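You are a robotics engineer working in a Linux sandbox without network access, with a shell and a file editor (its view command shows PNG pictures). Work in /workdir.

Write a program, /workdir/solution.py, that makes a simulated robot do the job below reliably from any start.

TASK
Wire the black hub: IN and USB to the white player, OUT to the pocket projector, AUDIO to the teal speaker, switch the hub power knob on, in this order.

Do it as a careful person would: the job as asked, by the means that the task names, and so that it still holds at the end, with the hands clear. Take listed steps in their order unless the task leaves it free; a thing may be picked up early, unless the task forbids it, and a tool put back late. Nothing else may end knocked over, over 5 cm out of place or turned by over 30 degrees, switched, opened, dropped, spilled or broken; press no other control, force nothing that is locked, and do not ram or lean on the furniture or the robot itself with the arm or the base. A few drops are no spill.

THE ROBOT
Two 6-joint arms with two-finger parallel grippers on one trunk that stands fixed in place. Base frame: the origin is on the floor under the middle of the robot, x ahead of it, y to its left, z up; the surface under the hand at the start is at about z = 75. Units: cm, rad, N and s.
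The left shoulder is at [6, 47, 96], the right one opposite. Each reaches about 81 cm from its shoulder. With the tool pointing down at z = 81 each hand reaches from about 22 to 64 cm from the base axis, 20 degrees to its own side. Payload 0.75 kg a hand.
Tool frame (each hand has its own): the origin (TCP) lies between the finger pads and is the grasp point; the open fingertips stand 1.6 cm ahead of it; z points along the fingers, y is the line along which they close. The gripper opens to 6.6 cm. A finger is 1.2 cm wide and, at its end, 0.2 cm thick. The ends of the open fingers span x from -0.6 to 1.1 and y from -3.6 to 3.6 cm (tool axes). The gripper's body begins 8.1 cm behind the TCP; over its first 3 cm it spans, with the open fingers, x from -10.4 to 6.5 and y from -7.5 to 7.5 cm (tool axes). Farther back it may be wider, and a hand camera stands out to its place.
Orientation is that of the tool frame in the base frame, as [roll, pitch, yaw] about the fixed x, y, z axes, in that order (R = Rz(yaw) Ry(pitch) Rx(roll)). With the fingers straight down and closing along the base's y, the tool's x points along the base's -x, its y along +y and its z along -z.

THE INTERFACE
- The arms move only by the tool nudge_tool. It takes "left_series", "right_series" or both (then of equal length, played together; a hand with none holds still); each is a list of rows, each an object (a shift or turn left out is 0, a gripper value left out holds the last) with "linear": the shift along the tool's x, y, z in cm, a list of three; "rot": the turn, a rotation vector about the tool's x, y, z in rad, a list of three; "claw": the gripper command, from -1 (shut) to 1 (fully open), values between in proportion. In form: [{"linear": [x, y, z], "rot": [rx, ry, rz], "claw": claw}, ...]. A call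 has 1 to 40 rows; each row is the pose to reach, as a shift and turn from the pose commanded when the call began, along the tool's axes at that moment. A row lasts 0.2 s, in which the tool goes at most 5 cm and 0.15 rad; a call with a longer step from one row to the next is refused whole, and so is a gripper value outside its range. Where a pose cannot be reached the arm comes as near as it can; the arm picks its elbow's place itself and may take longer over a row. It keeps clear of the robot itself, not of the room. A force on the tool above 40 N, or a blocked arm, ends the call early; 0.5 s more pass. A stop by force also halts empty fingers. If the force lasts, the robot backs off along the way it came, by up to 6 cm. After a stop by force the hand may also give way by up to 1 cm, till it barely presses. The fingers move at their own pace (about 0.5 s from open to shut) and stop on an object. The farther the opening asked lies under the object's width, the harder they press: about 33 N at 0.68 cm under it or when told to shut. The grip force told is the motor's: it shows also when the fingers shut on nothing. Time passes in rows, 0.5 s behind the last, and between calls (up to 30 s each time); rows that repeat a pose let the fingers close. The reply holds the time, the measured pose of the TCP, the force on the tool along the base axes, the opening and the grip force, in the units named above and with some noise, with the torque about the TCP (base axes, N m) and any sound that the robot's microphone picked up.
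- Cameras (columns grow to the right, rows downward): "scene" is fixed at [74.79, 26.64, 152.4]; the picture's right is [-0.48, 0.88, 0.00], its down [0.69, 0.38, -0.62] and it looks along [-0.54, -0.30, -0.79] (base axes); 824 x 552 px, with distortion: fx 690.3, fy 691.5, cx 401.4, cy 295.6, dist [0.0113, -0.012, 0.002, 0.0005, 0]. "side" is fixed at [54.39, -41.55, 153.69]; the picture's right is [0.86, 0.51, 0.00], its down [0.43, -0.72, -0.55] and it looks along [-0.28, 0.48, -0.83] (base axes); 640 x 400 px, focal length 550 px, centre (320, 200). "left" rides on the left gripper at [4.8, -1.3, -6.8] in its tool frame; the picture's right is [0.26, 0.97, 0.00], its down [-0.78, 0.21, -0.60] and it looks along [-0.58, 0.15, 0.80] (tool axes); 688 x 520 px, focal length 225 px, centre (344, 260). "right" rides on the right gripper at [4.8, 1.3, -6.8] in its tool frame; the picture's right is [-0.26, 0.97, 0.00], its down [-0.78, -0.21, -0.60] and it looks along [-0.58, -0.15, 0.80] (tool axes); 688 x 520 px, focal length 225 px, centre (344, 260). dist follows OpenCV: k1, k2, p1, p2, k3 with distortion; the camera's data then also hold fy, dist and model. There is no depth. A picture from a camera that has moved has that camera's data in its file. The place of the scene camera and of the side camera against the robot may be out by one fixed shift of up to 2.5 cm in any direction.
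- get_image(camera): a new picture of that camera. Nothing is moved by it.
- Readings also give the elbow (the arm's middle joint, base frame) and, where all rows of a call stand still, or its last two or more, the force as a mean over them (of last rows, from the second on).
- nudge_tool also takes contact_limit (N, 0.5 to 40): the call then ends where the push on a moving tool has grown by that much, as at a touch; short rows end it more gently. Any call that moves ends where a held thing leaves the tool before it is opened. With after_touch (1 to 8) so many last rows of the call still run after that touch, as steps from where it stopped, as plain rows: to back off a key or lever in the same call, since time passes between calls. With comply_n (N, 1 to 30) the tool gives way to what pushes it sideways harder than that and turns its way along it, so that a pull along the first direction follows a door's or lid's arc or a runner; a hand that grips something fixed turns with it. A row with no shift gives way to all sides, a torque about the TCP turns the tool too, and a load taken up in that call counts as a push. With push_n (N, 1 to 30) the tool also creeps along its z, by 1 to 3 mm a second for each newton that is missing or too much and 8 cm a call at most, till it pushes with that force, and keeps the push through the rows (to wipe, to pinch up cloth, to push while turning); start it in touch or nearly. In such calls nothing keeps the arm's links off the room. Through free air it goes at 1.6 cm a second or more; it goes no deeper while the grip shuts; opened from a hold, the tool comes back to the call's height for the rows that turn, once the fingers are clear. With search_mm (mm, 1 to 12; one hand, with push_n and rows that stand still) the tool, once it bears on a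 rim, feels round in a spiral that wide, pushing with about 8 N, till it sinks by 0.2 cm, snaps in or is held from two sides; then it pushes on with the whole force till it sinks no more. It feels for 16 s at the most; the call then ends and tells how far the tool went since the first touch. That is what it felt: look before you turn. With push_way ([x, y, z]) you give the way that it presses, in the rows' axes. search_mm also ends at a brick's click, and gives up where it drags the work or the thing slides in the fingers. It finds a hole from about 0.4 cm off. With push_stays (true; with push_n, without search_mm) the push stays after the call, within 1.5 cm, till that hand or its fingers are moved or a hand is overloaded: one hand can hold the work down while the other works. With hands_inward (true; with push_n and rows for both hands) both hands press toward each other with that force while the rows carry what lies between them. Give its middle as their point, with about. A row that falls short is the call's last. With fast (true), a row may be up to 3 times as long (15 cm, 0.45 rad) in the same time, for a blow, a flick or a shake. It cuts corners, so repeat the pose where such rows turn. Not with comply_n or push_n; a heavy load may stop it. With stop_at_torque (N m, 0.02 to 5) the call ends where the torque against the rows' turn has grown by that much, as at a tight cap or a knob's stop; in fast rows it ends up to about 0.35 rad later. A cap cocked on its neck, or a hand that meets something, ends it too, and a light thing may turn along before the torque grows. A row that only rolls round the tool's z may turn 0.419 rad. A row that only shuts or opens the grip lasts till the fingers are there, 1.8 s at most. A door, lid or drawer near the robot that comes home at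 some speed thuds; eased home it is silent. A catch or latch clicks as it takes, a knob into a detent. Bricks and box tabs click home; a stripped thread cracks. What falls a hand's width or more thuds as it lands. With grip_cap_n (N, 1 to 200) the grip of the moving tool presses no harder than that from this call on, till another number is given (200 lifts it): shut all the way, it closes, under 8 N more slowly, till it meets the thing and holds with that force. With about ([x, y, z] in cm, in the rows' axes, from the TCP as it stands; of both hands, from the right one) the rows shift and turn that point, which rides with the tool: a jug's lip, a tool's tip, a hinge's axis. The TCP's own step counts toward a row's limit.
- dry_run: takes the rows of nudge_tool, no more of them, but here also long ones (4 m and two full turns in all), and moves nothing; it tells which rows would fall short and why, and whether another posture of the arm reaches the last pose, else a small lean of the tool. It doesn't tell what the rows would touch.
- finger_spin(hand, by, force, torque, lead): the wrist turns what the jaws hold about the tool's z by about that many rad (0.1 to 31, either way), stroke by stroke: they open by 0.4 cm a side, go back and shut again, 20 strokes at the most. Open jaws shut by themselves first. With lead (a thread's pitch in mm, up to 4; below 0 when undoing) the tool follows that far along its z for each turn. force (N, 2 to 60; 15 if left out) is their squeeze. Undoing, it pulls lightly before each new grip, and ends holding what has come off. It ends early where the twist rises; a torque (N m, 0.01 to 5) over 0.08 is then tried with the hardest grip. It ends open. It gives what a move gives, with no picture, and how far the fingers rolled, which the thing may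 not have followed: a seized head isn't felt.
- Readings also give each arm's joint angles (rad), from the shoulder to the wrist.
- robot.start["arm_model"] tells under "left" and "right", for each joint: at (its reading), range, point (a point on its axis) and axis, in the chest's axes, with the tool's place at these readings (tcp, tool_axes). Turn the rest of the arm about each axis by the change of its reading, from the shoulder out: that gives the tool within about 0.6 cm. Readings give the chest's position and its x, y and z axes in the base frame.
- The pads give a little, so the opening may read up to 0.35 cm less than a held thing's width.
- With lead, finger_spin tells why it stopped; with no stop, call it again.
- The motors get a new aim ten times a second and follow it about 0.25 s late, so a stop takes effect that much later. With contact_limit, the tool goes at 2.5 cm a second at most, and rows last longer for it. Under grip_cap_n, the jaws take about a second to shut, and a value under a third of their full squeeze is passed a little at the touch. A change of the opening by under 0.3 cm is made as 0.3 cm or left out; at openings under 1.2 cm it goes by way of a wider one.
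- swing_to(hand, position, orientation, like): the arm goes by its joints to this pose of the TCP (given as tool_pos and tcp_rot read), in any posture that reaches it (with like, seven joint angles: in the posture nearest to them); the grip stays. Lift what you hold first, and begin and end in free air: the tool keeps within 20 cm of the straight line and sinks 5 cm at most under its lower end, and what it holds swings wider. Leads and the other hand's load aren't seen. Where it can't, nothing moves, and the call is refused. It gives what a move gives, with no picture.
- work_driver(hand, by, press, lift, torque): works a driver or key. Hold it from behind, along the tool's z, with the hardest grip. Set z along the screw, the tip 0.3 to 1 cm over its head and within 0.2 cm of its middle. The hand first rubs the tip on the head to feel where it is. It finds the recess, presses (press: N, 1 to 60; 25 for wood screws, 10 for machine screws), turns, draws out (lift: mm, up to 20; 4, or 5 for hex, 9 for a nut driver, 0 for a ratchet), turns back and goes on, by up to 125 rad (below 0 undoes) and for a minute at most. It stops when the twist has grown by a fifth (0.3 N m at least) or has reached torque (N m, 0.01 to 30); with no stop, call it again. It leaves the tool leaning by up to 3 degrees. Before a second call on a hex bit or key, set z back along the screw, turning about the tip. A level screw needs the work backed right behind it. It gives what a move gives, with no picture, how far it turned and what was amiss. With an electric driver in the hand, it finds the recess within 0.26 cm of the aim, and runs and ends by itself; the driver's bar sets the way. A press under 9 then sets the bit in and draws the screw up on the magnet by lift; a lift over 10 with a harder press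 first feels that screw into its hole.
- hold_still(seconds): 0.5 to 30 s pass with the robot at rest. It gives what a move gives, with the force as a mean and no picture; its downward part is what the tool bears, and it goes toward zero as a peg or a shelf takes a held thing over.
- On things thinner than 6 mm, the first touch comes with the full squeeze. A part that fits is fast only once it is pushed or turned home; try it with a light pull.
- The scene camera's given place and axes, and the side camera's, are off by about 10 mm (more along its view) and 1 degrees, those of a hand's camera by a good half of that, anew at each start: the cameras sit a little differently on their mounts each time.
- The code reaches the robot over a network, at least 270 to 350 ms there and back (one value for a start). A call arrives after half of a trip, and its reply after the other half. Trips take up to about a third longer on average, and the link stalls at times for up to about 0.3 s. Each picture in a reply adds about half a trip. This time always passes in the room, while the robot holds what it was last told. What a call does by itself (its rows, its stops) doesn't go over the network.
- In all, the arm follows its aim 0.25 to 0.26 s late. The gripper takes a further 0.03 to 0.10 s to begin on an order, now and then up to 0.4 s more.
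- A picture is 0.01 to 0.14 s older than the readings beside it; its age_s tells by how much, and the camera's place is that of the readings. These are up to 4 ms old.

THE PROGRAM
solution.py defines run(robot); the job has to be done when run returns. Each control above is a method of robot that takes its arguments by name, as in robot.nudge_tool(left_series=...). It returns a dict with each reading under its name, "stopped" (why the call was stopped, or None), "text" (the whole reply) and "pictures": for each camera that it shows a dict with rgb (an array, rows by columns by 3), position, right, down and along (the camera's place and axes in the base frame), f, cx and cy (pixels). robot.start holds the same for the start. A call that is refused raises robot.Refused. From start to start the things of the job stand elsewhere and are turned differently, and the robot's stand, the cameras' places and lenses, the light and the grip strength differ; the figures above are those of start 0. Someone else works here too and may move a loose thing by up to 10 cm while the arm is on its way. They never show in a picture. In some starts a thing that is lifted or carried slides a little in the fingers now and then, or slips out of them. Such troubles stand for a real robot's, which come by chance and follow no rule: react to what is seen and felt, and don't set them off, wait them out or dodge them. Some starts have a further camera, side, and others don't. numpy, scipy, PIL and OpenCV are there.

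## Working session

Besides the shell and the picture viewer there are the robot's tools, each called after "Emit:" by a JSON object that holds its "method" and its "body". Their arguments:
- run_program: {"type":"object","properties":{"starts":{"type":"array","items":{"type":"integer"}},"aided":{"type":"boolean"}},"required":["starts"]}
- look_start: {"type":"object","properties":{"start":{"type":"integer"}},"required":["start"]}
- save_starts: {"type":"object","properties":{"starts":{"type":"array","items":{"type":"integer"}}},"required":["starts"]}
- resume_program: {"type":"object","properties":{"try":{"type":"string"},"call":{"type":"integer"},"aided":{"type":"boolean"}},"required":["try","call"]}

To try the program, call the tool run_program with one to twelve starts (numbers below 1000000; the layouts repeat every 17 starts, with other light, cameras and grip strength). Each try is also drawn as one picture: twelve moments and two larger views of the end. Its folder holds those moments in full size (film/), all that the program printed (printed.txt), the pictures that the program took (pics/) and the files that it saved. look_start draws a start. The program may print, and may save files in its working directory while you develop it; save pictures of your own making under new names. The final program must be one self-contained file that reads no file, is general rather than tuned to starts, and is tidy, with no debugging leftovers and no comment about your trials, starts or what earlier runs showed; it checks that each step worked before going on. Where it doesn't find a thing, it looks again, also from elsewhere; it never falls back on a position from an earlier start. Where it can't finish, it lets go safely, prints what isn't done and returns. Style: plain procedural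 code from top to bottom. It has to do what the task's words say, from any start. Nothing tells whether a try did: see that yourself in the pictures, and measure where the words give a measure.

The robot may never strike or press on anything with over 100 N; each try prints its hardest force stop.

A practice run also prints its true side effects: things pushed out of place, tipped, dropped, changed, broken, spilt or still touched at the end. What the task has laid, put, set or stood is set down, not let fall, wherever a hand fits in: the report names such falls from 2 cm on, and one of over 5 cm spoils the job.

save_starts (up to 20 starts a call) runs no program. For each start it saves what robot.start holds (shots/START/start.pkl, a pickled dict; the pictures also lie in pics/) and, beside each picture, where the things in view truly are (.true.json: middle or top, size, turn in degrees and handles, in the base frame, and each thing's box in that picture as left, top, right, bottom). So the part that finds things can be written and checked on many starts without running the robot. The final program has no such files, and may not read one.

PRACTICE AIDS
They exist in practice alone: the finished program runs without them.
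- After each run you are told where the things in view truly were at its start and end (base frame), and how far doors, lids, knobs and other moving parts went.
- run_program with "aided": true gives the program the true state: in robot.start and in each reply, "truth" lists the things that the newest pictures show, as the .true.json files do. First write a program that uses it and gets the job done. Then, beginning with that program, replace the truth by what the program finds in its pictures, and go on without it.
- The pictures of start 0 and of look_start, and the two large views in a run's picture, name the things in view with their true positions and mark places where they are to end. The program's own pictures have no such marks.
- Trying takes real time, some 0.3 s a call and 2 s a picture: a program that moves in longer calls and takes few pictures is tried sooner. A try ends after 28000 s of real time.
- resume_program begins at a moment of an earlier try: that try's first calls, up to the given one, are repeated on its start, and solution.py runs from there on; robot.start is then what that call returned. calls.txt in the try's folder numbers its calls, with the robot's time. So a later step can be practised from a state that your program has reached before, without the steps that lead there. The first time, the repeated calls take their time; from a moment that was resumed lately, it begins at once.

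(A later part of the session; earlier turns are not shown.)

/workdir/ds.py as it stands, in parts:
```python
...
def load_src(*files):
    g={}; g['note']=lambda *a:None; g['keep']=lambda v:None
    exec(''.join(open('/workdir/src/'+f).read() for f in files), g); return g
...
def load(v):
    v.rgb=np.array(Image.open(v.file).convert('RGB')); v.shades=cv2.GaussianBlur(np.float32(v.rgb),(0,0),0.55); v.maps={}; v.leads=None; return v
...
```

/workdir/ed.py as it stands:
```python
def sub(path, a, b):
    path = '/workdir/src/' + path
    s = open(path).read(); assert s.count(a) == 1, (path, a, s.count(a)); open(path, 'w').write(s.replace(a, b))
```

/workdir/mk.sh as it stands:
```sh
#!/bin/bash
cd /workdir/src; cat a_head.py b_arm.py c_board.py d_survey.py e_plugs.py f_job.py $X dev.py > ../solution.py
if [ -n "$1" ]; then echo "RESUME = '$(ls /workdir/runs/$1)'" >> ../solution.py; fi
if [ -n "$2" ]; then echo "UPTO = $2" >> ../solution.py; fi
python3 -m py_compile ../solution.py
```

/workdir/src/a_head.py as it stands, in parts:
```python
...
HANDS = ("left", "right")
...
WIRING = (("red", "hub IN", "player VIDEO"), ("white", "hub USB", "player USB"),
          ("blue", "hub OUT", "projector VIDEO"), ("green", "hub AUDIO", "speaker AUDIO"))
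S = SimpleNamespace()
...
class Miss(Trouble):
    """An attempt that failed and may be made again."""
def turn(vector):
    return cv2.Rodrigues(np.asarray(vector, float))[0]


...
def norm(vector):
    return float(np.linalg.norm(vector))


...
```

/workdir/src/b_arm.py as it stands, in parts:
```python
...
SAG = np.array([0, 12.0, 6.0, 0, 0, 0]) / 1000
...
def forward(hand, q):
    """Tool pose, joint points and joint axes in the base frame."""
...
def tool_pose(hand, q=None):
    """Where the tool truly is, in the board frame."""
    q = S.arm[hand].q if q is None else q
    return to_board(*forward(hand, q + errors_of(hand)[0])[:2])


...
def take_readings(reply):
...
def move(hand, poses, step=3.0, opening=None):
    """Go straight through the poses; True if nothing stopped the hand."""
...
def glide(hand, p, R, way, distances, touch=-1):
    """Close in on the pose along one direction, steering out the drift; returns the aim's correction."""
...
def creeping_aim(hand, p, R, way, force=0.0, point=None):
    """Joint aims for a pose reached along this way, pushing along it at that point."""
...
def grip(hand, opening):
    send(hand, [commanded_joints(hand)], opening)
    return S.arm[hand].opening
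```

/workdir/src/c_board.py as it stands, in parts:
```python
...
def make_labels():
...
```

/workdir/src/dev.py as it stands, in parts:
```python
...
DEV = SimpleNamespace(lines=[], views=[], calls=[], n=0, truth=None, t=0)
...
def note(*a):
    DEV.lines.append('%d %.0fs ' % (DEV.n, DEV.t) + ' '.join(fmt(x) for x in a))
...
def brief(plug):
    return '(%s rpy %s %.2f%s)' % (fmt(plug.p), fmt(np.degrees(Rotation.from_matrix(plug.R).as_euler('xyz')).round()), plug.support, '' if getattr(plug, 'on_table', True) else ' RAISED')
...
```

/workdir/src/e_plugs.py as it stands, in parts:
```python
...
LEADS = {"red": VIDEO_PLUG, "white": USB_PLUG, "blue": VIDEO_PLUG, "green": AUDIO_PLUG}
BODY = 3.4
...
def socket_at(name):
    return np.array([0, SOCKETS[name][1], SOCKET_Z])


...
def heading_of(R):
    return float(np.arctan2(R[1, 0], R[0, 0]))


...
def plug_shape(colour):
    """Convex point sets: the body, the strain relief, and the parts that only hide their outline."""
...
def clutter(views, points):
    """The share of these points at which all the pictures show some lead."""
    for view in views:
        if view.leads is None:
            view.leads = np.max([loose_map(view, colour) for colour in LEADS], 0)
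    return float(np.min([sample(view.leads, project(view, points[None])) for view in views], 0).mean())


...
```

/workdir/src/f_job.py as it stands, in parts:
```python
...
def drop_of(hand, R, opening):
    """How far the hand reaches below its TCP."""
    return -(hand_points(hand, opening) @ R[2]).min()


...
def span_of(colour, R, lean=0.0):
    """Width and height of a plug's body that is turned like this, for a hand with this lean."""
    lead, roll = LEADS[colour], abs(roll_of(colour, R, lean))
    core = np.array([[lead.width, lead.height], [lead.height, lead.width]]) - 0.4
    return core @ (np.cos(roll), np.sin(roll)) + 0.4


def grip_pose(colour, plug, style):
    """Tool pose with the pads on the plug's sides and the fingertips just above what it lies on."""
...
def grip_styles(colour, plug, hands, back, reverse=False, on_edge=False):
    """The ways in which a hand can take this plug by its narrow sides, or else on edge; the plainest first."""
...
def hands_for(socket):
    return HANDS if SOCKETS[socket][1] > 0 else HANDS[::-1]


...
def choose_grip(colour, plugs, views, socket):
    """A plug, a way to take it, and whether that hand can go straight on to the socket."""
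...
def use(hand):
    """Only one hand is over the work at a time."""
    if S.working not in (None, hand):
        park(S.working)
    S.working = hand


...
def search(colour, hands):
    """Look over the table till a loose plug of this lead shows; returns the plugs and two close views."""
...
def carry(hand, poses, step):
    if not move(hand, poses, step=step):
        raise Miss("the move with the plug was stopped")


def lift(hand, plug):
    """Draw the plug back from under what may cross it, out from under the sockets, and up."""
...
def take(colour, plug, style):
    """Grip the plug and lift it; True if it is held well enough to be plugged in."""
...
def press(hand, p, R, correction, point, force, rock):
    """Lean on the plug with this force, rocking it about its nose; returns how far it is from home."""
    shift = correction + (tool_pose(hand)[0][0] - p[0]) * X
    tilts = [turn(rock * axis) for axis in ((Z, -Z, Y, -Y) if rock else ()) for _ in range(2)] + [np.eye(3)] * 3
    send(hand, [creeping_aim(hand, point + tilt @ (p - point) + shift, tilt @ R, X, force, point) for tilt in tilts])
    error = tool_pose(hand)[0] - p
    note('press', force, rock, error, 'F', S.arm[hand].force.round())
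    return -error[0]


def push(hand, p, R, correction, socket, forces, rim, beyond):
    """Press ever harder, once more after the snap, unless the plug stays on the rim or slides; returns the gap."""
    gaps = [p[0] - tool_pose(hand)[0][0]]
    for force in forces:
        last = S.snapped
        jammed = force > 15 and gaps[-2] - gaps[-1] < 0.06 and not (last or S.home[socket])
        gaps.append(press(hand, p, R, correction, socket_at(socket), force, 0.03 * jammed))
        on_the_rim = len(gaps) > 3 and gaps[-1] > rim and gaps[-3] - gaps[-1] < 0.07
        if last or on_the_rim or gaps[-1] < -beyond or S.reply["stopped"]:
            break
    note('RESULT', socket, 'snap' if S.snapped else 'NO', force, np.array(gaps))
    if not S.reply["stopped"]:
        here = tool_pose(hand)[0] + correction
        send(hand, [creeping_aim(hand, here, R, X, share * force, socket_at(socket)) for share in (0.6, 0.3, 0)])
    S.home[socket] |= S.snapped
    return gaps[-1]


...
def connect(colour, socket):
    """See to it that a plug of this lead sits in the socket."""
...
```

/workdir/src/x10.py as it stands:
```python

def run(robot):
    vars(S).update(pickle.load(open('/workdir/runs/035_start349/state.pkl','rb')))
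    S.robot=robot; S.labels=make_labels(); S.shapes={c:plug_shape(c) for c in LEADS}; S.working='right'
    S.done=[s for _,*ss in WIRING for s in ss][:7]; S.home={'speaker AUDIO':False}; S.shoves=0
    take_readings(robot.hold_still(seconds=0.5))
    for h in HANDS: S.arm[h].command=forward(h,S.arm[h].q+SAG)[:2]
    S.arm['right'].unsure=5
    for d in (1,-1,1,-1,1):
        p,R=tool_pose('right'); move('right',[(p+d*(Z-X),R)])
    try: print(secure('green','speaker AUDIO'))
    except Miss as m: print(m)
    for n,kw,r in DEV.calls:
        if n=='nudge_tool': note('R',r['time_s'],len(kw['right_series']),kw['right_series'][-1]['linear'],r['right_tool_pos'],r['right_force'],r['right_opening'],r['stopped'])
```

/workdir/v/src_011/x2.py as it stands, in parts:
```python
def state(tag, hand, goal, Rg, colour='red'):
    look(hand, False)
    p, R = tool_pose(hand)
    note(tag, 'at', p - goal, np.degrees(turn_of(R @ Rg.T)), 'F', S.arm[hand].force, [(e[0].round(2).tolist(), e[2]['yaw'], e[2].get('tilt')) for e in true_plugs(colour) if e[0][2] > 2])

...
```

```bash
cd /workdir && cat runs/0[1-3]*/notes.txt | grep MISS | sed -E 's/.*MISS //; s/^(hub|player|projector|speaker) [A-Z]+:? //; s/[-0-9.]+/N/g' | cut -c1-60 | sort | uniq -c | sort -rn; sed -n '/^def take_readings/,/^def commanded/p;/^def send/,/^def aims_along/p;/^def move/,/^def glide/p' src/b_arm.py; sed -n '/^def grip_places/,/^def choose_grip/p;/^def take/,/^def check_hold/p;/^def shove/,/^def inspect/p' src/f_job.py; python3 - <<'E'
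import pickle,re,numpy as np
from ds import load_src
g=load_src('a_head.py','b_arm.py')
from types import SimpleNamespace as NS
E=[]
for d in ('runs/037_start349','runs/037_start351'):
    D=pickle.load(open(d+'/dev.pkl','rb')); g['S'].arm={h:NS(**a) for h,a in D['arm'].items()}
    for l in open(d+'/notes.txt'):
        w=l.split()
        if len(w)>3 and w[2]=='END':
            e=np.array([float(x) for x in re.search(r'\[(.*?)\]',l).group(1).split()])/1000
            q=np.array(D['calls'][int(w[0])-1][2][w[3]+'_joint angles'])[g['JOINTS']]
            a,b=g['forward'](w[3],q),g['forward'](w[3],q-e)
            E.append((np.linalg.norm(a[0]-b[0]),np.linalg.norm(g['turn_of'](a[1]@b[1].T))))
E=np.array(E); print(len(E),np.percentile(E,[50,90,97,99,100],axis=0).T.round(3))
E
```

```text
     18 white the plug is not where it was
     12 blue row N steps farther than a row can; nothing moved
     10 green the plug has turned in the fingers
      6 white the plug is not between the fingers
      5 white the left hand does not reach [N  N  N]
      5 white the fingers closed to N cm
      4 red the plug has turned in the fingers
      3 white the plug has turned in the fingers
      3 blue the plug is not between the fingers
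      2 white the move with the plug was stopped
      2 green the plug did not go into speaker AUDIO
      2 blue the plug is not where it was
      2 blue the fingers closed to N cm
      1 white the plug slipped in the fingers
      1 white the plug does not sit in player USB
      1 white the plug did not go into player USB
      1 red the plug slipped in the fingers
      1 blue the plug slipped in the fingers
def take_readings(reply):
    for hand in HANDS:
        arm = S.arm[hand]
        angles = np.array(reply[hand + "_joint angles"])[JOINTS]
        q = inverse(hand, *read_pose(reply, hand), angles)
        arm.q = angles if q is None else q
        arm.opening = reply[hand + "_opening"]
        arm.force = turn(-S.fit[3] * Z) @ reply.get(hand + "_mean force", reply[hand + "_force"])  # dev
    S.reply = reply
    S.snapped = S.snapped or "snap" in reply["text"]


def commanded_joints(hand):
def send(hand, aims, opening=None):
    """Play joint aims as rows; True if they ran to their end."""
    arm, poses = S.arm[hand], row_poses(hand, aims)
    for first in range(0, len(poses), 40):
        (p0, R0), part = arm.command, poses[first:first + 40]
        rows = [{"linear": (R0.T @ (p - p0)).tolist(), "rot": turn_of(R0.T @ R).tolist()} for p, R in part]
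        if opening is not None:
            rows[0]["claw"] = float(np.clip(2 * opening / FULL_OPENING - 1, -1, 1))
        take_readings(S.robot.nudge_tool(**{hand + "_series": rows}))
        arm.command = part[-1]
        if S.reply["stopped"] or "out of reach" in S.reply["text"]:
            arm.command, arm.unsure = forward(hand, arm.q + SAG)[:2], 5
            return False
    return True


def aims_along(hand, poses, step):
def move(hand, poses, step=3.0, opening=None):
    """Go straight through the poses; True if nothing stopped the hand."""
    arm = S.arm[hand]
    aims, end = aims_along(hand, poses, step)
    if not send(hand, aims, opening):
        return False
    note("END", hand, (arm.q - end) * 1000, arm.unsure)
    if arm.unsure:
        # After a stop the commanded pose is known only roughly; where the next moves end tells it.
        note('unsure', arm.unsure, 1000 * (arm.q - end))
        arm.command = forward(hand, aims[-1] + (arm.q - end) * arm.unsure / 6)[:2]
        arm.unsure -= 1
    return True


def glide(hand, p, R, way, distances, touch=-1):
def grip_places(colour, plugs, views):
    """Cost, plug and place along it for each grip; those clear of cords and not yet tried come first."""
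    places = []
    for order, plug in enumerate(sorted(plugs, key=lambda plug: -middle_of(plug)[0])):
        half, level = span_of(colour, plug.R)[0] / 2, turn(heading_of(plug.R) * Z)
        sweep = np.array([(x, side * (half + y), z) for x in np.linspace(-0.8, 0.8, 9) for side in (-1, 1)
                          for y in (0.35, 0.6) for z in (-0.35, -0.35, 0.5, 1.5, 2.5)]) @ level.T
        for rank, back in enumerate(BACKS):
            tried = sum(0.2 * (back == old) + 0.4 * (norm(middle - middle_of(plug)) < 2) for middle, old in S.grips)
            cords = clutter(views, sweep + plug.p - plug.R[:, 0] * back)
            places.append((5 * cords + 0.12 * rank + 0.3 * order + tried, plug, back))
            note('place', order, back, cords, tried)
    return sorted(places, key=lambda place: place[0])


def choose_grip(colour, plugs, views, socket):
def take(colour, plug, style):
    """Grip the plug and lift it; True if it is held well enough to be plugged in."""
    hand, lead, opening = style.hand, LEADS[colour], style.opening
    p, R = grip_pose(colour, plug, style)
    glide(hand, p, R, R[:, 2], (2.2, 1.2, 0.5, 0))
    DEV.tag = 'down'
    plug = follow(look(hand), colour, plug)
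    if plug.support < 0.25:
        raise Miss("the plug is not between the fingers")
    pinched = grip(hand, 0) > lead.width
    if pinched:
        # A cord lies against the plug: grip above it.
        note('PINCHED', S.arm[hand].opening)
        grip(hand, opening)
        move(hand, [(p + 1.5 * Z, R)])
        glide(hand, p + 0.45 * Z, R, -Z, (0.4, 0))
        grip(hand, 0)
    closed = S.arm[hand].opening
    on_edge = lead.flat and closed < lead.height + 0.1
    if not lead.height - 0.35 < closed < lead.width + 0.3:
        raise Miss(f"the fingers closed to {closed:.2f} cm")
    DEV.tag = 'gripped'
    view = look(hand)
    p, R = tool_pose(hand)
    doubt = (0.3, 0.15, 0.1, 0.015, 0.08, 0.015)
    if plug.on_table and not on_edge:
        plug.p[2], plug.R = lead.height / 2, turn(heading_of(plug.R) * Z)
        doubt = (0.3, 0.15, 0.006, 0.015, 0.006, 0.015)
    hold = hold_of(plug, p, R, on_edge)
    plug = fit_plug([view], colour, p + R @ hold.p, R @ hold.R, doubt, 6)
    note('gripped', closed, 'prior', hold.p, 'fit', R.T @ (plug.p - p), np.degrees(turn_of(hold.R.T @ R.T @ plug.R)), plug.support)
    truth_note(colour, plug)
    S.taken, S.hold = plug, SimpleNamespace(p=R.T @ (plug.p - p), R=R.T @ plug.R)
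    DEV.views[-1].update(hold=vars(S.hold), colour=colour)
    lift(hand, plug)
    return not (on_edge or pinched and not S.lays)


def fetch(colour, socket):
    """Find a loose plug of the lead and pick it up; True if the hand can go straight on to the socket."""
    plugs, views = search(colour, hands_for(socket))
    while True:
        plug, style, direct = choose_grip(colour, plugs, views, socket)
        note('PLAN', colour, socket, 'direct' if direct else 'RELAY', style.hand, np.degrees([style.tilt, style.lean]), style.back, style.reversed, brief(plug))
        S.grips.append((middle_of(plug), style.back))
        plugs = [hover(colour, plug, style)]
        if plugs[0].on_table == plug.on_table:
            return take(colour, plugs[0], style) and direct
        S.grips.pop()


def check_hold(colour, hand):
def shove(colour, socket, gap):
    """Press a plug home that stands out of its socket, with the fingers behind its body."""
    plug = SimpleNamespace(p=socket_at(socket) - gap * X, R=np.eye(3))
    style = next(grip_styles(colour, plug, hands_for(socket), BODY + 1.0), None)
    if style is None:
        raise Miss(f"no hand gets behind the plug in {socket}")
    hand = style.hand
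    note('SHOVE', socket, gap, vars(style))
    use(hand)
    p, R = grip_pose(colour, plug, style)
    move(hand, [(p - R[:, 2] * distance, R) for distance in (7, 3.5)], opening=2.2)
    correction = glide(hand, p, R, R[:, 2], (2.2, 1.2, 0.5, 0))
    grip(hand, 0)
    S.snapped = False
    forces = (5, 12, 18, 23) if S.home[socket] and S.shoves == 1 else (5, 12, 18, 23, 27, 30, 33, 33)
    push(hand, p + gap * X, R, correction, socket, forces, np.inf, 1.0)
    let_go(hand, 2.2)
    clear_hand(colour, socket)


def inspect(colour, socket):
280 [[0.24 0.46 0.59 0.72 0.85]
 [0.01 0.01 0.02 0.02 0.04]]
```

```bash
cd /workdir && cat runs/0[13][0-9]_*/notes.txt | grep " press " | python3 -c "
import sys,re,numpy as np
r=[]
for l in sys.stdin:
    w=l.split(); m=re.findall(r'\[(.*?)\]',l)
    if len(m)<2: continue
    f=float(w[3]); F=-float(m[1].split()[0])
    if f>15:
        r.append(F/f)
        if F<0.62*f: print(l.strip())
print(len(r),np.percentile(r,[1,5,50,95]))"; sed -n '/^def lift/,/^def hover/p;/^def choose_grip/,/^def lying_at/p;/^def let_go/,/^# ----/p;/^def connect/,/^# ----/p' src/f_job.py
```

```text
def choose_grip(colour, plugs, views, socket):
    """A plug, a way to take it, and whether that hand can go straight on to the socket."""
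    places = grip_places(colour, plugs, views)
    for cost, plug, back in places:
        style = direct_style(colour, plug, socket, back) if cost < places[0][0] + 1 else None
        if style:
            return plug, style, True
    for on_edge, reverse, (_, plug, back) in product((False, True), (False, True), places):
        for style in grip_styles(colour, plug, hands_for(socket), back, reverse, on_edge):
            if resting_pose(colour, style.hand, hold_of(plug, *grip_pose(colour, plug, style), on_edge), socket, plug):
                return plug, style, False
    raise Miss("no hand can take a plug where it lies")


def lying_at(colour, x, y, heading):
def lift(hand, plug):
    """Draw the plug back from under what may cross it, out from under the sockets, and up."""
    p, R = tool_pose(hand)
    shift = 1.2 * Z - 2.5 * plug.R[:, 0] * [1, 1, 0]
    shift[0] = min(shift[0], max(-7 - middle_of(plug)[0], 0))
    shifts = [shift]
    if any(abs(SOCKETS[name][1] - middle_of(plug)[1] - shift[1]) < 5 for name in S.done):
        shifts.append(shift + X * min(-8 - middle_of(plug)[0] - shift[0], 0))
    shifts.append(shifts[-1] * [1, 1, 0] + max(CARRY_HEIGHT - plug.p[2], 1.2) * Z)
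    carry(hand, [(p + shift, R) for shift in shifts], 1.2)


def hover(colour, plug, style):
def let_go(hand, opening):
    """Open the fingers and draw them back and up."""
    S.hold = None
    grip(hand, opening)
    p, R = tool_pose(hand)
    move(hand, [(p - R[:, 2] * 2.5 + 1.5 * Z, R)], step=1.0)


def put_down(colour, socket):
    """Lower the held plug to the table, at a clear spot if the hand reaches one."""
    hand = S.working
    p, R = tool_pose(hand)
    move(hand, [(p - 2 * X, R), (np.r_[p[0] - 2, p[1], CARRY_HEIGHT + 2], R)], step=1.5)
    in_place = np.r_[min(p[0], -11), p[1], drop_of(hand, R, LEADS[colour].width + 1.2) + 0.4], R
    p, R = resting_pose(colour, hand, S.hold, socket, S.taken) or in_place
    S.lays.append(R @ S.hold.R)
    note('PUTDOWN', p, np.degrees([heading_of(R @ S.hold.R), roll_of(colour, R @ S.hold.R)]))
    move(hand, [(p + (CARRY_HEIGHT - 0.6) * Z, R), (p + 1.5 * Z, R)], step=1.5)
    glide(hand, p, R, -Z, (0.6, 0))


def clear_hand(colour, socket):
    """Leave what the working hand holds, and raise it."""
    hand = S.working
    if S.hold and S.arm[hand].opening > 0.6:
        with suppress(Miss):
            put_down(colour, socket)
    if S.hold or S.reply[hand + "_grasp_force"] > 5:
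        let_go(hand, max(S.arm[hand].opening, 1.0) + 1.25)
    p, R = tool_pose(hand)
    if p[2] < 10:
        move(hand, [(p - R[:, 2] * 2 + (9 - p[2]) * Z, R)])


# ---------------------------------------------------------------- plugging in
def connect(colour, socket):
    """See to it that a plug of this lead sits in the socket."""
    S.done, S.grips, S.lays, S.shoves = [name for name in S.done if name != socket], [], [], 0
    for attempts_left in reversed(range(13)):
        try:
            clear_hand(colour, socket)
            mark(colour)
            if socket in S.home and secure(colour, socket):
                return S.done.append(socket)
            if not attempts_left:
                break
            S.home.pop(socket, None)
            S.shoves = 0
            if fetch(colour, socket):
                plug_in(colour, S.working, socket)
        except (Miss, S.robot.Refused) as miss:
            note('MISS', colour, miss)
            print(f"{socket}: {miss}")
    raise Trouble(f"no plug went into {socket}")


# ---------------------------------------------------------------- the knobTraceback (most recent call last):
  File "<string>", line 7, in <module>
    f=float(w[3]); F=-float(m[1].split()[0])
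ValueError: could not convert string to float: '[3'
```

```bash
cd /workdir && cat runs/03[0-9]_*/notes.txt runs/019*/notes.txt | grep " press .* F " | python3 -c "
import sys,re,numpy as np
r=[]
for l in sys.stdin:
    w=l.split(); m=re.findall(r'\[(.*?)\]',l)
    try: f=float(w[3]); F=-float(m[1].split()[0])
    except: continue
    if f>15:
        r.append(F/f)
        if F<0.6*f: print(l.strip())
print(len(r),np.percentile(r,[1,5,50,95]))"
```

```text
384 652s press 21 0.00 [2.82 2.06 1.74] F [-4 1 0]
408 690s press 33 0.03 [0.07 -0.17 -0.15] F [-1 0 -1]
153 260s press 18 0.03 [0.37 0.1 -0.04] F [-10 -5 -7]
418 660s press 24 0.03 [0.34 0.05 0.36] F [-12 5 -11]
402 632s press 18 0.03 [0.08 -0.02 0.24] F [-10 2 -8]
19 732s press 27 0.03 [-0.25 0.12 0.33] F [-4 -3 10]
32 753s press 18 0.03 [2.85 -1.94 1.16] F [2 1 1]
398 631s press 18 0.03 [0.07 0.01 0.13] F [-10 3 -13]
737 [0.57555556 0.72222222 1.11111111 1.34782609]
```

```bash
cd /workdir && python3 - <<'E'
from ed import sub
sub('b_arm.py','''def send(hand, aims, opening=None):''','''def forget_command(hand):
    """A stop leaves the arm commanded to about where it stands."""
    arm = S.arm[hand]
    arm.command, arm.unsure = forward(hand, arm.q + SAG)[:2], 5


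def send(hand, aims, opening=None):''')
sub('b_arm.py','''            arm.command, arm.unsure = forward(hand, arm.q + SAG)[:2], 5
            return False''','''            forget_command(hand)
            return False''')
sub('b_arm.py','''    note("END", hand, (arm.q - end) * 1000, arm.unsure)
    if arm.unsure:
        # After a stop the commanded pose is known only roughly; where the next moves end tells it.
''','''    if norm(forward(hand, arm.q)[0] - forward(hand, end)[0]) > 1.1:
        note("ASTRAY", hand, forward(hand, arm.q)[0] - forward(hand, end)[0], arm.unsure)
        arm.unsure = 5
    if arm.unsure:
        # Where the commanded pose is known only roughly, the ends of the next moves tell it.
''')
sub('f_job.py','''    """Lean on the plug with this force, rocking it about its nose; returns how far it is from home."""
''','''    """Lean on the plug with this force, rocking it about its nose; False if the arm has given up the push."""
''')
sub('f_job.py','''    send(hand, [creeping_aim(hand, point + tilt @ (p - point) + shift, tilt @ R, X, force, point) for tilt in tilts])
    error = tool_pose(hand)[0] - p
    note('press', force, rock, error, 'F', S.arm[hand].force.round())
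    return -error[0]
''','''    aims = [creeping_aim(hand, point + tilt @ (p - point) + shift, tilt @ R, X, force, point) for tilt in tilts]
    # The force limit also acts behind the last row, and the reply then tells of no stop.
    pushing = send(hand, aims) and (force < 16 or -S.reply[hand + "_force"][0] > 0.42 * force)
    note('press', force, rock, tool_pose(hand)[0] - p, 'F', S.arm[hand].force.round(), '' if pushing else 'COLLAPSED')
    if not pushing:
        forget_command(hand)
    return pushing
''')
sub('f_job.py','''        gaps.append(press(hand, p, R, correction, socket_at(socket), force, 0.03 * jammed))
''','''        pushing = press(hand, p, R, correction, socket_at(socket), force, 0.03 * jammed)
        gaps.append(p[0] - tool_pose(hand)[0][0])
''')
sub('f_job.py','''gaps[-1] < -beyond or S.reply["stopped"]:''','''gaps[-1] < -beyond or not pushing:''')
sub('f_job.py','''    if not S.reply["stopped"]:
        here''','''    if pushing:
        here''')
sub('f_job.py','''    plug = SimpleNamespace(p=socket_at(socket) - gap * X, R=np.eye(3))
    style = next(grip_styles(colour, plug, hands_for(socket), BODY + 1.0), None)
    if style is None:
        raise Miss(f"no hand gets behind the plug in {socket}")
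    hand = style.hand
    note('SHOVE', socket, gap, vars(style))
    use(hand)
    p, R = grip_pose(colour, plug, style)
    move(hand, [(p - R[:, 2] * distance, R) for distance in (7, 3.5)], opening=2.2)
    correction = glide(hand, p, R, R[:, 2], (2.2, 1.2, 0.5, 0))
    grip(hand, 0)
    S.snapped = False
''','''    note('SHOVE', socket, gap)
    hand, p, R, correction = grip_behind(SimpleNamespace(p=socket_at(socket) - gap * X, R=np.eye(3)), socket, [1.0])
    S.snapped = False
''')
sub('f_job.py','''def fetch(colour, socket):''','''def grip_behind(plug, socket, distances):
    """Shut a hand on the lead at one of these distances behind the plug; returns hand, pose and aim correction."""
    # Every cord is round, like the audio plug; the pads reach well under its middle.
    under = SimpleNamespace(p=plug.p - 0.4 * Z, R=plug.R)
    for reverse, distance in product((False, True), distances):
        for style in grip_styles("green", under, hands_for(socket), BODY + distance, reverse):
            use(style.hand)
            p, R = grip_pose("green", under, style)
            move(style.hand, [(p - R[:, 2] * short, R) for short in (7, 3.5)], opening=2.2)
            correction = glide(style.hand, p, R, R[:, 2], (2.2, 1.2, 0.5, 0))
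            grip(style.hand, 0)
            note('BEHIND', distance, style.hand, np.degrees([style.tilt, style.lean]), reverse, S.arm[style.hand].opening)
            return style.hand, p, R, correction
    raise Miss("no hand gets to the plug or to its cord")


def draw_out(plug, socket):
    """Draw a plug that no hand can take out into the open by its cord."""
    note('DRAWOUT', brief(plug))
    hand, _, R, _ = grip_behind(plug, socket, [1.0, 2.0, 3.0])
    lift(hand, plug)
    p = tool_pose(hand)[0]
    spot = np.array([-13, np.clip(p[1], -30, 30), 0])
    carry(hand, [(spot + height * Z, R) for height in (p[2], drop_of(hand, R, 2.2) + 0.6)], 1.2)


def fetch(colour, socket):''')
sub('f_job.py','''        plug, style, direct = choose_grip(colour, plugs, views, socket)
''','''        plug, style, direct = choose_grip(colour, plugs, views, socket)
        if style is None:
            return draw_out(plug, socket)
''')
sub('f_job.py','''    raise Miss("no hand can take a plug where it lies")
''','''    return plugs[0], None, False
''')
sub('f_job.py','''    """A plug, a way to take it, and whether that hand can go straight on to the socket."""''','''    """A plug, a way to take it if there is one, and whether that hand can go straight on to the socket."""''')
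sub('f_job.py','''def grip_places(colour, plugs, views):''','''def flank_clutter(colour, plug, back, views):
    """How much of the fingers' way down is taken up by leads, to the right and to the left of the plug."""
    half, level = span_of(colour, plug.R)[0] / 2, turn(heading_of(plug.R) * Z)
    sweep = np.array(list(product(np.linspace(-0.8, 0.8, 9), (half + 0.35, half + 0.6), (-0.35, -0.35, 0.5, 1.5, 2.5))))
    return [clutter(views, sweep * (1, side, 1) @ level.T + plug.p - plug.R[:, 0] * back) for side in (-1, 1)]


def grip_places(colour, plugs, views):''')
sub('f_job.py','''        half, level = span_of(colour, plug.R)[0] / 2, turn(heading_of(plug.R) * Z)
        sweep = np.array([(x, side * (half + y), z) for x in np.linspace(-0.8, 0.8, 9) for side in (-1, 1)
                          for y in (0.35, 0.6) for z in (-0.35, -0.35, 0.5, 1.5, 2.5)]) @ level.T
        for rank''','''        for rank''')
sub('f_job.py','''            cords = clutter(views, sweep + plug.p - plug.R[:, 0] * back)
''','''            cords = np.mean(flank_clutter(colour, plug, back, views))
''')
sub('f_job.py','''def take(colour, plug, style):''','''def take(colour, plug, style, views):''')
sub('f_job.py','''    p, R = grip_pose(colour, plug, style)
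    glide(hand, p, R, R[:, 2], (2.2, 1.2, 0.5, 0))
    DEV.tag = 'down\'''','''    p, R = grip_pose(colour, plug, style)
    # The finger on the more crowded side comes down close to the plug.
    right, left = flank_clutter(colour, plug, style.back, views)
    note('ASIDE', right, left)
    p = p + np.cross(Z, plug.R[:, 0]) * np.clip(0.7 * (right - left), -0.2, 0.2)
    glide(hand, p, R, R[:, 2], (2.2, 1.2, 0.5, 0))
    DEV.tag = 'down\'''')
sub('f_job.py','''take(colour, plugs[0], style) and''','''take(colour, plugs[0], style, views) and''')
E
X=x10.py ./mk.sh
```

```text
(no output)
```

Emit:
{"method": "resume_program", "body": {"try": "035_start349", "call": 419, "aided": true}}

```text
start 349: the program ran to its end; ended at 743 s after 25 calls; force stops 1, the hardest at 40 N; side effects: none; picture: runs/040_start349/film.png
truly, at the start (base frame, cm): red video lead middle [38.3, 11.4, 75.4]; red video plug middle [42.0, 23.9, 75.6], turned -7.0 degrees; red video plug middle [37.8, 24.4, 75.6], turned -7.0 degrees; white power lead middle [43.5, 24.1, 77.8]; white power plug middle [41.3, 36.6, 75.5], turned 31.0 degrees; white power plug middle [37.7, 34.4, 75.5], turned 31.0 degrees; blue video lead middle [39.8, -2.3, 75.4]; blue video plug middle [40.8, -15.3, 75.6], turned 176.0 degrees; blue video plug middle [36.7, -14.9, 75.6], turned 174.0 degrees; green audio lead middle [29.6, 2.1, 75.3]; green audio plug middle [30.9, -11.1, 75.6], turned 177.0 degrees; green audio plug middle [26.7, -10.8, 75.6], turned 177.0 degrees; hub power knob middle [52.0, 9.0, 82.0], turned to 0.0 degrees (shut 0.0, open 90.0); video lead plug middle [62.0, -2.0, 75.5], turned 0.0 degrees
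truly, at the end (base frame, cm): red video lead middle [35.3, 15.6, 77.5]; red video plug middle [45.0, 25.3, 79.6], turned -88.0 degrees; red video plug middle [45.0, 11.6, 79.6], turned -91.0 degrees; white power lead middle [35.5, 21.2, 77.7]; white power plug middle [45.0, 30.7, 79.6], turned -90.0 degrees; white power plug middle [45.0, 16.5, 79.6], turned -90.0 degrees; blue video lead middle [35.9, 2.6, 77.8]; blue video plug middle [45.0, -8.5, 79.6], turned -91.0 degrees; blue video plug middle [45.0, 6.5, 79.6], turned -89.0 degrees; green audio lead middle [35.7, -10.0, 77.5]; green audio plug middle [45.3, -21.5, 79.6], turned -91.0 degrees; green audio plug middle [45.3, 1.5, 79.6], turned -89.0 degrees; hub power knob middle [52.0, 9.0, 82.0], turned to 0.0 degrees (shut 0.0, open 90.0); video lead plug middle [62.0, -2.0, 75.5], turned 0.0 degrees; purple swab tube middle [32.5, 62.5, 78.7], turned -90.0 degrees; blue spray bottle middle [29.5, 68.0, 79.1], turned -90.0 degrees
truly, parts that move: hub power knob turns from 0 (shut) to 90 (open) degrees: 0 at the start, 0 to 0 on the way, 0 at the end
True
cpu 1
```

```bash
cd /workdir && d=$(ls -d runs/*_start349 | tail -1); echo $d; grep -vE " off |register| R |stops so far|unsure|glide" $d/notes.txt | cut -c1-150; grep -n "get_image" runs/035_start351/calls.txt | sed -n '/ 10[5-9][0-9]\./p;/ 110[0-9]\./p' | tr '\n' ';'; grep -c get_image runs/035_start351/calls.txt; ls runs/035_start351/pics/*.png | grep -v /000 | xargs -n1 basename | cut -c1-3 | grep -n -E "729|731"
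```

```text
runs/040_start349
8 713s gap speaker AUDIO [-0.53 -0 -0.01] [0.03 -0.9 -1.3] 1.00 || est-true [0.13 -0.1 0.07] yaw -1 tilt 92
8 713s SHOVE speaker AUDIO 0.53
14 723s BEHIND 1.00 right [25 0] False 0.58
15 724s press 5 0.00 [-0.43 0.04 0.04] F [-9 -4 4] 
16 726s press 12 0.00 [-0.42 0.01 0.05] F [-16 -3 1] 
17 729s press 18 0.03 [-0.29 0.05 -0.02] F [-21 -2 8] 
18 731s press 23 0.00 [-0.28 0.03 0] F [-26 -2 0] 
19 734s TEXT heard: snap
19 734s press 27 0.03 [0.27 -0.13 0.12] F [-30 -4 3] 
20 735s STOPPED stopped in row 3 (right hand): the force on the tool passed its limit at 40 N (the readings are from after the stop); the commanded po
20 735s TEXT stopped in row 3 (right hand): the force on the tool passed its limit at 40 N (the readings are from after the stop); the commanded pose 
20 735s press 30 0.00 [0.19 -0.01 0.14] F [-38 -7 1] COLLAPSED
20 735s RESULT speaker AUDIO snap 30 [0.46 0.43 0.42 0.29 0.28 -0.27 -0.19]
25 742s gap speaker AUDIO [-0.09 -0 -0] [0.01 -0.32 -0.67] 1.00 || est-true [0.17 -0.01 -0.01] yaw -1 tilt 91
673:673 1058.9 s get_image;675:675 1062.0 s get_image;677:677 1065.9 s get_image;679:679 1069.0 s get_image;681:681 1075.1 s get_image;683:683 1079.3 s get_image;685:685 1082.4 s get_image;687:687 1088.7 s get_image;689:689 1092.7 s get_image;691:691 1095.9 s get_image;693:693 1100.4 s get_image;695:695 1103.6 s get_image;180
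136:729
137:731
```

```bash
cd /workdir && python3 - <<'E'
from ed import sub
sub('f_job.py','''        last = S.snapped
''','''        last = S.snapped
        force = min(force, 25) if last else force
''')
E
grep get_image runs/035_start351/calls.txt | sed -n 136p; AT=729 python3 rp.py 035_start351 right 700 | head -2
cat > src/x11.py <<'E'

def run(robot):
    vars(S).update(pickle.load(open('/workdir/runs/035_start351/state.pkl','rb')))
    S.robot=robot; S.labels=make_labels(); S.shapes={c:plug_shape(c) for c in LEADS}; S.working='right'
    S.done=[s for _,*ss in WIRING for s in ss][:7]; S.home={s:True for s in S.done}; S.shoves=0
    take_readings(robot.hold_still(seconds=0.5))
    for h in HANDS: forget_command(h)
    for d in (1,-1,1,-1,1):
        p,R=tool_pose('right'); move('right',[(p+d*(Z-X),R)])
    try:
        for s in ('speaker AUDIO','hub AUDIO'): connect('green',s)
        connect('blue','hub OUT')
    except Trouble as m: print(m)
E
X=x11.py ./mk.sh
```

```text
673 1058.9 s get_image
704 r off [ 0.02 -0.02 -0.  ] [ 0.02 -0.    0.01] chi 1 | offs [-0.12 -0.03 -0.1   0.5  -1.75  0.77] shift [-0.57  0.35 -0.14]
729 r off [-0.01  0.02 -0.02] [-0.   -0.03 -0.01] chi 1 | offs [-0.12 -0.03 -0.1   0.5  -1.75  0.77] shift [-0.57  0.35 -0.14]
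```

Emit:
{"method": "resume_program", "body": {"try": "035_start351", "call": 673, "aided": true}}

```text
start 351: the program ran to its end; ended at 1342 s after 151 calls; force stops 6, the hardest at 57 N; side effects: none; picture: runs/041_start351/film.png
truly, at the start (base frame, cm): red video lead middle [37.9, -2.1, 75.4]; red video plug middle [42.5, 9.7, 75.6], turned -9.0 degrees; red video plug middle [38.1, 11.2, 75.6], turned -10.0 degrees; white power lead middle [38.6, 17.2, 75.3]; white power plug middle [42.8, 29.5, 75.5], turned -10.0 degrees; white power plug middle [38.7, 30.2, 75.5], turned -10.0 degrees; blue video lead middle [39.5, -12.1, 75.4]; blue video plug middle [41.3, -25.0, 75.6], turned 176.0 degrees; blue video plug middle [36.9, -24.7, 75.6], turned 179.0 degrees; green audio lead middle [36.9, -21.9, 75.4]; green audio plug middle [36.8, -35.2, 75.6], turned 169.0 degrees; green audio plug middle [32.7, -34.3, 75.6], turned 171.0 degrees; hub power knob middle [52.0, -1.0, 82.0], turned to 0.0 degrees (shut 0.0, open 90.0); video lead plug middle [62.0, -12.1, 75.5], turned 0.0 degrees
truly, at the end (base frame, cm): red video lead middle [35.6, 5.2, 77.5]; red video plug middle [45.0, 15.2, 79.6], turned -88.0 degrees; red video plug middle [45.0, 1.5, 79.6], turned -91.0 degrees; white power lead middle [32.8, 13.5, 77.4]; white power plug middle [45.0, 6.5, 79.6], turned -90.0 degrees; white power plug middle [45.0, 20.7, 79.6], turned -90.0 degrees; blue video lead middle [36.2, -7.7, 77.6]; blue video plug middle [45.0, -18.4, 79.6], turned -94.0 degrees; blue video plug middle [45.0, -3.5, 79.5], turned -90.0 degrees; green audio lead middle [37.2, -17.0, 77.5]; green audio plug middle [45.3, -31.5, 79.6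], turned -90.0 degrees; green audio plug middle [45.3, -8.5, 79.6], turned -90.0 degrees; hub power knob middle [52.0, -1.0, 82.0], turned to 0.0 degrees (shut 0.0, open 90.0); video lead plug middle [62.0, -12.1, 75.5], turned 0.0 degrees; tin lid middle [68.5, -0.5, 77.0], turned -90.0 degrees; spares tin middle [68.5, -0.5, 76.1], turned -90.0 degrees
truly, parts that move: hub power knob turns from 0 (shut) to 90 (open) degrees: 0 at the start, 0 to 0 on the way, 0 at the end
speaker AUDIO: the right hand was stopped
speaker AUDIO: the right hand was stopped
speaker AUDIO: the right hand was stopped
speaker AUDIO: the plug is not where it was
speaker AUDIO: the right hand was stopped
speaker AUDIO: the move with the plug was stopped
cpu 30
```

```bash
cd /workdir && d=$(ls -d runs/*_start351 | tail -1); echo $d; grep -vE " off |register| R |stops so far|unsure|glide|place |press |held |MARK" $d/notes.txt | cut -c1-170 | head -60
```

```text
runs/041_start351
8 1069s search green ([-0.49 -3 0.6] rpy [0 0 23] 0.71)
12 1076s close green ([1.26 -5.86 0.79] rpy [1 8 4] 0.67 RAISED)
12 1076s DRAWOUT ([1.26 -5.86 0.79] rpy [1 8 4] 0.67 RAISED)
14 1084s STOPPED stopped in row 4 (right hand): the force on the tool passed its limit at 44 N (the readings are from after the stop); the commanded pose is now the measu
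14 1084s TEXT stopped in row 4 (right hand): the force on the tool passed its limit at 44 N (the readings are from after the stop); the commanded pose is now the measured
14 1084s MISS green the right hand was stopped
17 1089s search green ([0.71 -2.34 0.6] rpy [-0 0 28] 0.75) ([-4.32 -5.17 0.6] rpy [-0 0 -1] 0.65)
21 1096s close green ([1.5 -5.75 0.89] rpy [3 9 3] 0.62 RAISED) ([-8.03 -4.96 0.61] rpy [5 36 150] 0.30 RAISED)
21 1096s DRAWOUT ([1.5 -5.75 0.89] rpy [3 9 3] 0.62 RAISED)
23 1104s STOPPED stopped in row 4 (right hand): the force on the tool passed its limit at 46 N (the readings are from after the stop); the commanded pose is now the measu
23 1104s TEXT stopped in row 4 (right hand): the force on the tool passed its limit at 46 N (the readings are from after the stop); the commanded pose is now the measured
23 1104s MISS green the right hand was stopped
26 1108s search green ([0.74 -2.34 0.6] rpy [0 0 27] 0.84) ([-7.16 -5.01 0.6] rpy [0 -0 172] 0.66)
30 1115s close green ([0.43 -6.08 0.92] rpy [15 7 3] 0.56 RAISED)
30 1115s PLAN green speaker AUDIO direct right [25 4.58] 2.50 False ([0.43 -6.08 0.92] rpy [15 7 3] 0.56 RAISED)
32 1121s near ([1.32 -5.78 0.94] rpy [15 8 2] 0.53 RAISED) moved [0.89 0.3 0.02] || est-true [1.54 1.66 -3.36] yaw -1 tilt 91
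32 1121s near ([1.07 -5.8 0.61] rpy [0 -0 3] 0.37) moved [0.64 0.27 0.01] || est-true [1.27 1.63 -3.89] yaw -1 tilt 91
32 1121s ASIDE 0.00 0.00
33 1124s STOPPED stopped in row 5 (right hand): the force on the tool passed its limit at 50 N (the readings are from after the stop); the commanded pose is now the measu
33 1124s TEXT stopped in row 5 (right hand): the force on the tool passed its limit at 50 N (the readings are from after the stop); the commanded pose is now the measured
33 1124s MISS green the right hand was stopped
36 1128s search green ([0.22 -2.56 0.6] rpy [-0 0 27] 0.73) ([-11.85 -2.8 0.6] rpy [0 0 -35] 0.35) ([-9.83 -5.56 0.6] rpy [-0 0 171] 0.32)
40 1135s close green ([0.66 -6.03 0.69] rpy [1 9 3] 0.64 RAISED)
40 1135s PLAN green speaker AUDIO direct right [25 20.05] 2.50 False ([0.66 -6.03 0.69] rpy [1 9 3] 0.64 RAISED)
42 1140s near ([0.57 -5.91 0.65] rpy [0 11 -5] 0.16 RAISED) moved [-0.1 0.12 -0.04] || est-true [0.8 1.72 -3.56] yaw 0 tilt 92
42 1140s near ([1.15 -6.59 0.6] rpy [0 0 4] 0.42) moved [0.49 -0.57 -0] || est-true [1.35 0.81 -3.9] yaw 0 tilt 92
42 1140s MISS green the plug is not where it was
45 1145s search green ([0.32 -2.49 0.6] rpy [-0 0 28] 0.76) ([-13.73 -0.25 0.6] rpy [-0 -0 144] 0.41) ([-10.07 -5.47 0.6] rpy [-0 0 170] 0.31)
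49 1152s close green ([1.12 -6.02 0.75] rpy [-6 8 4] 0.67 RAISED)
49 1152s DRAWOUT ([1.12 -6.02 0.75] rpy [-6 8 4] 0.67 RAISED)
52 1162s STOPPED stopped in row 5 (right hand): the force on the tool passed its limit at 44 N (the readings are from after the stop); the commanded pose is now the measu
52 1162s TEXT stopped in row 5 (right hand): the force on the tool passed its limit at 44 N (the readings are from after the stop); the commanded pose is now the measured
52 1162s MISS green the right hand was stopped
57 1170s search green ([0.19 -2.48 0.6] rpy [-0 0 28] 0.73) ([-7.68 -4.77 0.6] rpy [0 -0 170] 0.64)
61 1177s close green ([0.96 -5.96 0.76] rpy [4 10 5] 0.66 RAISED) ([-5.02 -6.06 0.61] rpy [-0 -0 176] 0.16)
61 1177s DRAWOUT ([0.96 -5.96 0.76] rpy [4 10 5] 0.66 RAISED)
67 1191s STOPPED stopped in row 1 (right hand): the force on the tool passed its limit at 57 N (the readings are from after the stop); the commanded pose is now the measu
67 1191s TEXT stopped in row 1 (right hand): the force on the tool passed its limit at 57 N (the readings are from after the stop); the commanded pose is now the measured
67 1191s BEHIND 1.00 right [30 0] False 2.09
72 1203s search green ([-8.23 -5.82 0.6] rpy [0 0 -15] 0.49) ([-13.19 -3.99 0.6] rpy [0 0 -55] 0.38)
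76 1210s close green ([-1.12 -4.1 1.3] rpy [3 -2 41] 0.78 RAISED) ([-5.48 -7.65 1.1] rpy [-12 4 -13] 0.37 RAISED) ([-11.21 -6.35 2.94] rpy [-1 4 169] 0.33 RAISED)
76 1210s DRAWOUT ([-1.12 -4.1 1.3] rpy [3 -2 41] 0.78 RAISED)
82 1223s BEHIND 1.00 right [25 4.58] False 0.84
83 1226s STOPPED stopped in row 14 (right hand): the force on the tool passed its limit at 45 N (the readings are from after the stop); the commanded pose is now the meas
83 1226s TEXT stopped in row 14 (right hand): the force on the tool passed its limit at 45 N (the readings are from after the stop); the commanded pose is now the measure
83 1226s MISS green the move with the plug was stopped
87 1233s search green ([-6.85 -7.56 0.6] rpy [0 -0 -31] 0.42) ([-13.55 -2.63 0.6] rpy [-0 -0 -52] 0.41) ([-7.83 -2.2 0.6] rpy [-0 0 -4] 0.32)
91 1240s close green ([-1.16 -4.21 1.28] rpy [-1 -9 43] 0.85 RAISED) ([-5.77 -4.48 1.85] rpy [3 20 -8] 0.28 RAISED)
91 1240s DRAWOUT ([-1.16 -4.21 1.28] rpy [-1 -9 43] 0.85 RAISED)
97 1253s BEHIND 1.00 right [18 0] False 0.36
104 1267s search green ([-3.55 -9.72 0.6] rpy [-0 0 14] 1.00)
108 1274s close green ([-3.77 -9.79 0.55] rpy [4 19 19] 0.97 RAISED) ([-10.89 -11.18 0.62] rpy [-0 0 -177] 0.16)
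108 1274s PLAN green speaker AUDIO direct right [30 0] 1.50 False ([-3.77 -9.79 0.55] rpy [4 19 19] 0.97 RAISED)
110 1279s near ([-3.76 -9.82 0.6] rpy [3 18 18] 1.00 RAISED) moved [0.01 -0.03 0.06] || est-true [0.19 0.03 -0.04] yaw 26 tilt 71
110 1279s near ([-3.62 -9.76 0.59] rpy [0 0 22] 0.74) moved [0.15 0.03 -0.01] || est-true [0.29 -0.02 -0.5] yaw 26 tilt 71
110 1279s ASIDE 0.00 0.00
115 1286s down ([-3.76 -9.81 0.61] rpy [2 18 18] 0.96 RAISED) moved [-0 0.01 0] || est-true [0.19 0.05 -0.02] yaw 26 tilt 71
117 1288s gripped 1.06 prior [-0.91 -0 1.78] fit [-0.91 0.06 1.78] [0.01 0.06 0.42] 0.75 || est-true [0.22 0.02 0.08] yaw 28 tilt 71
140 1325s TEXT heard: snap
141 1327s RESULT speaker AUDIO snap 21 [0.97 0.95 0.87 0.71 0.53 0.51 -0 -0.04]
```

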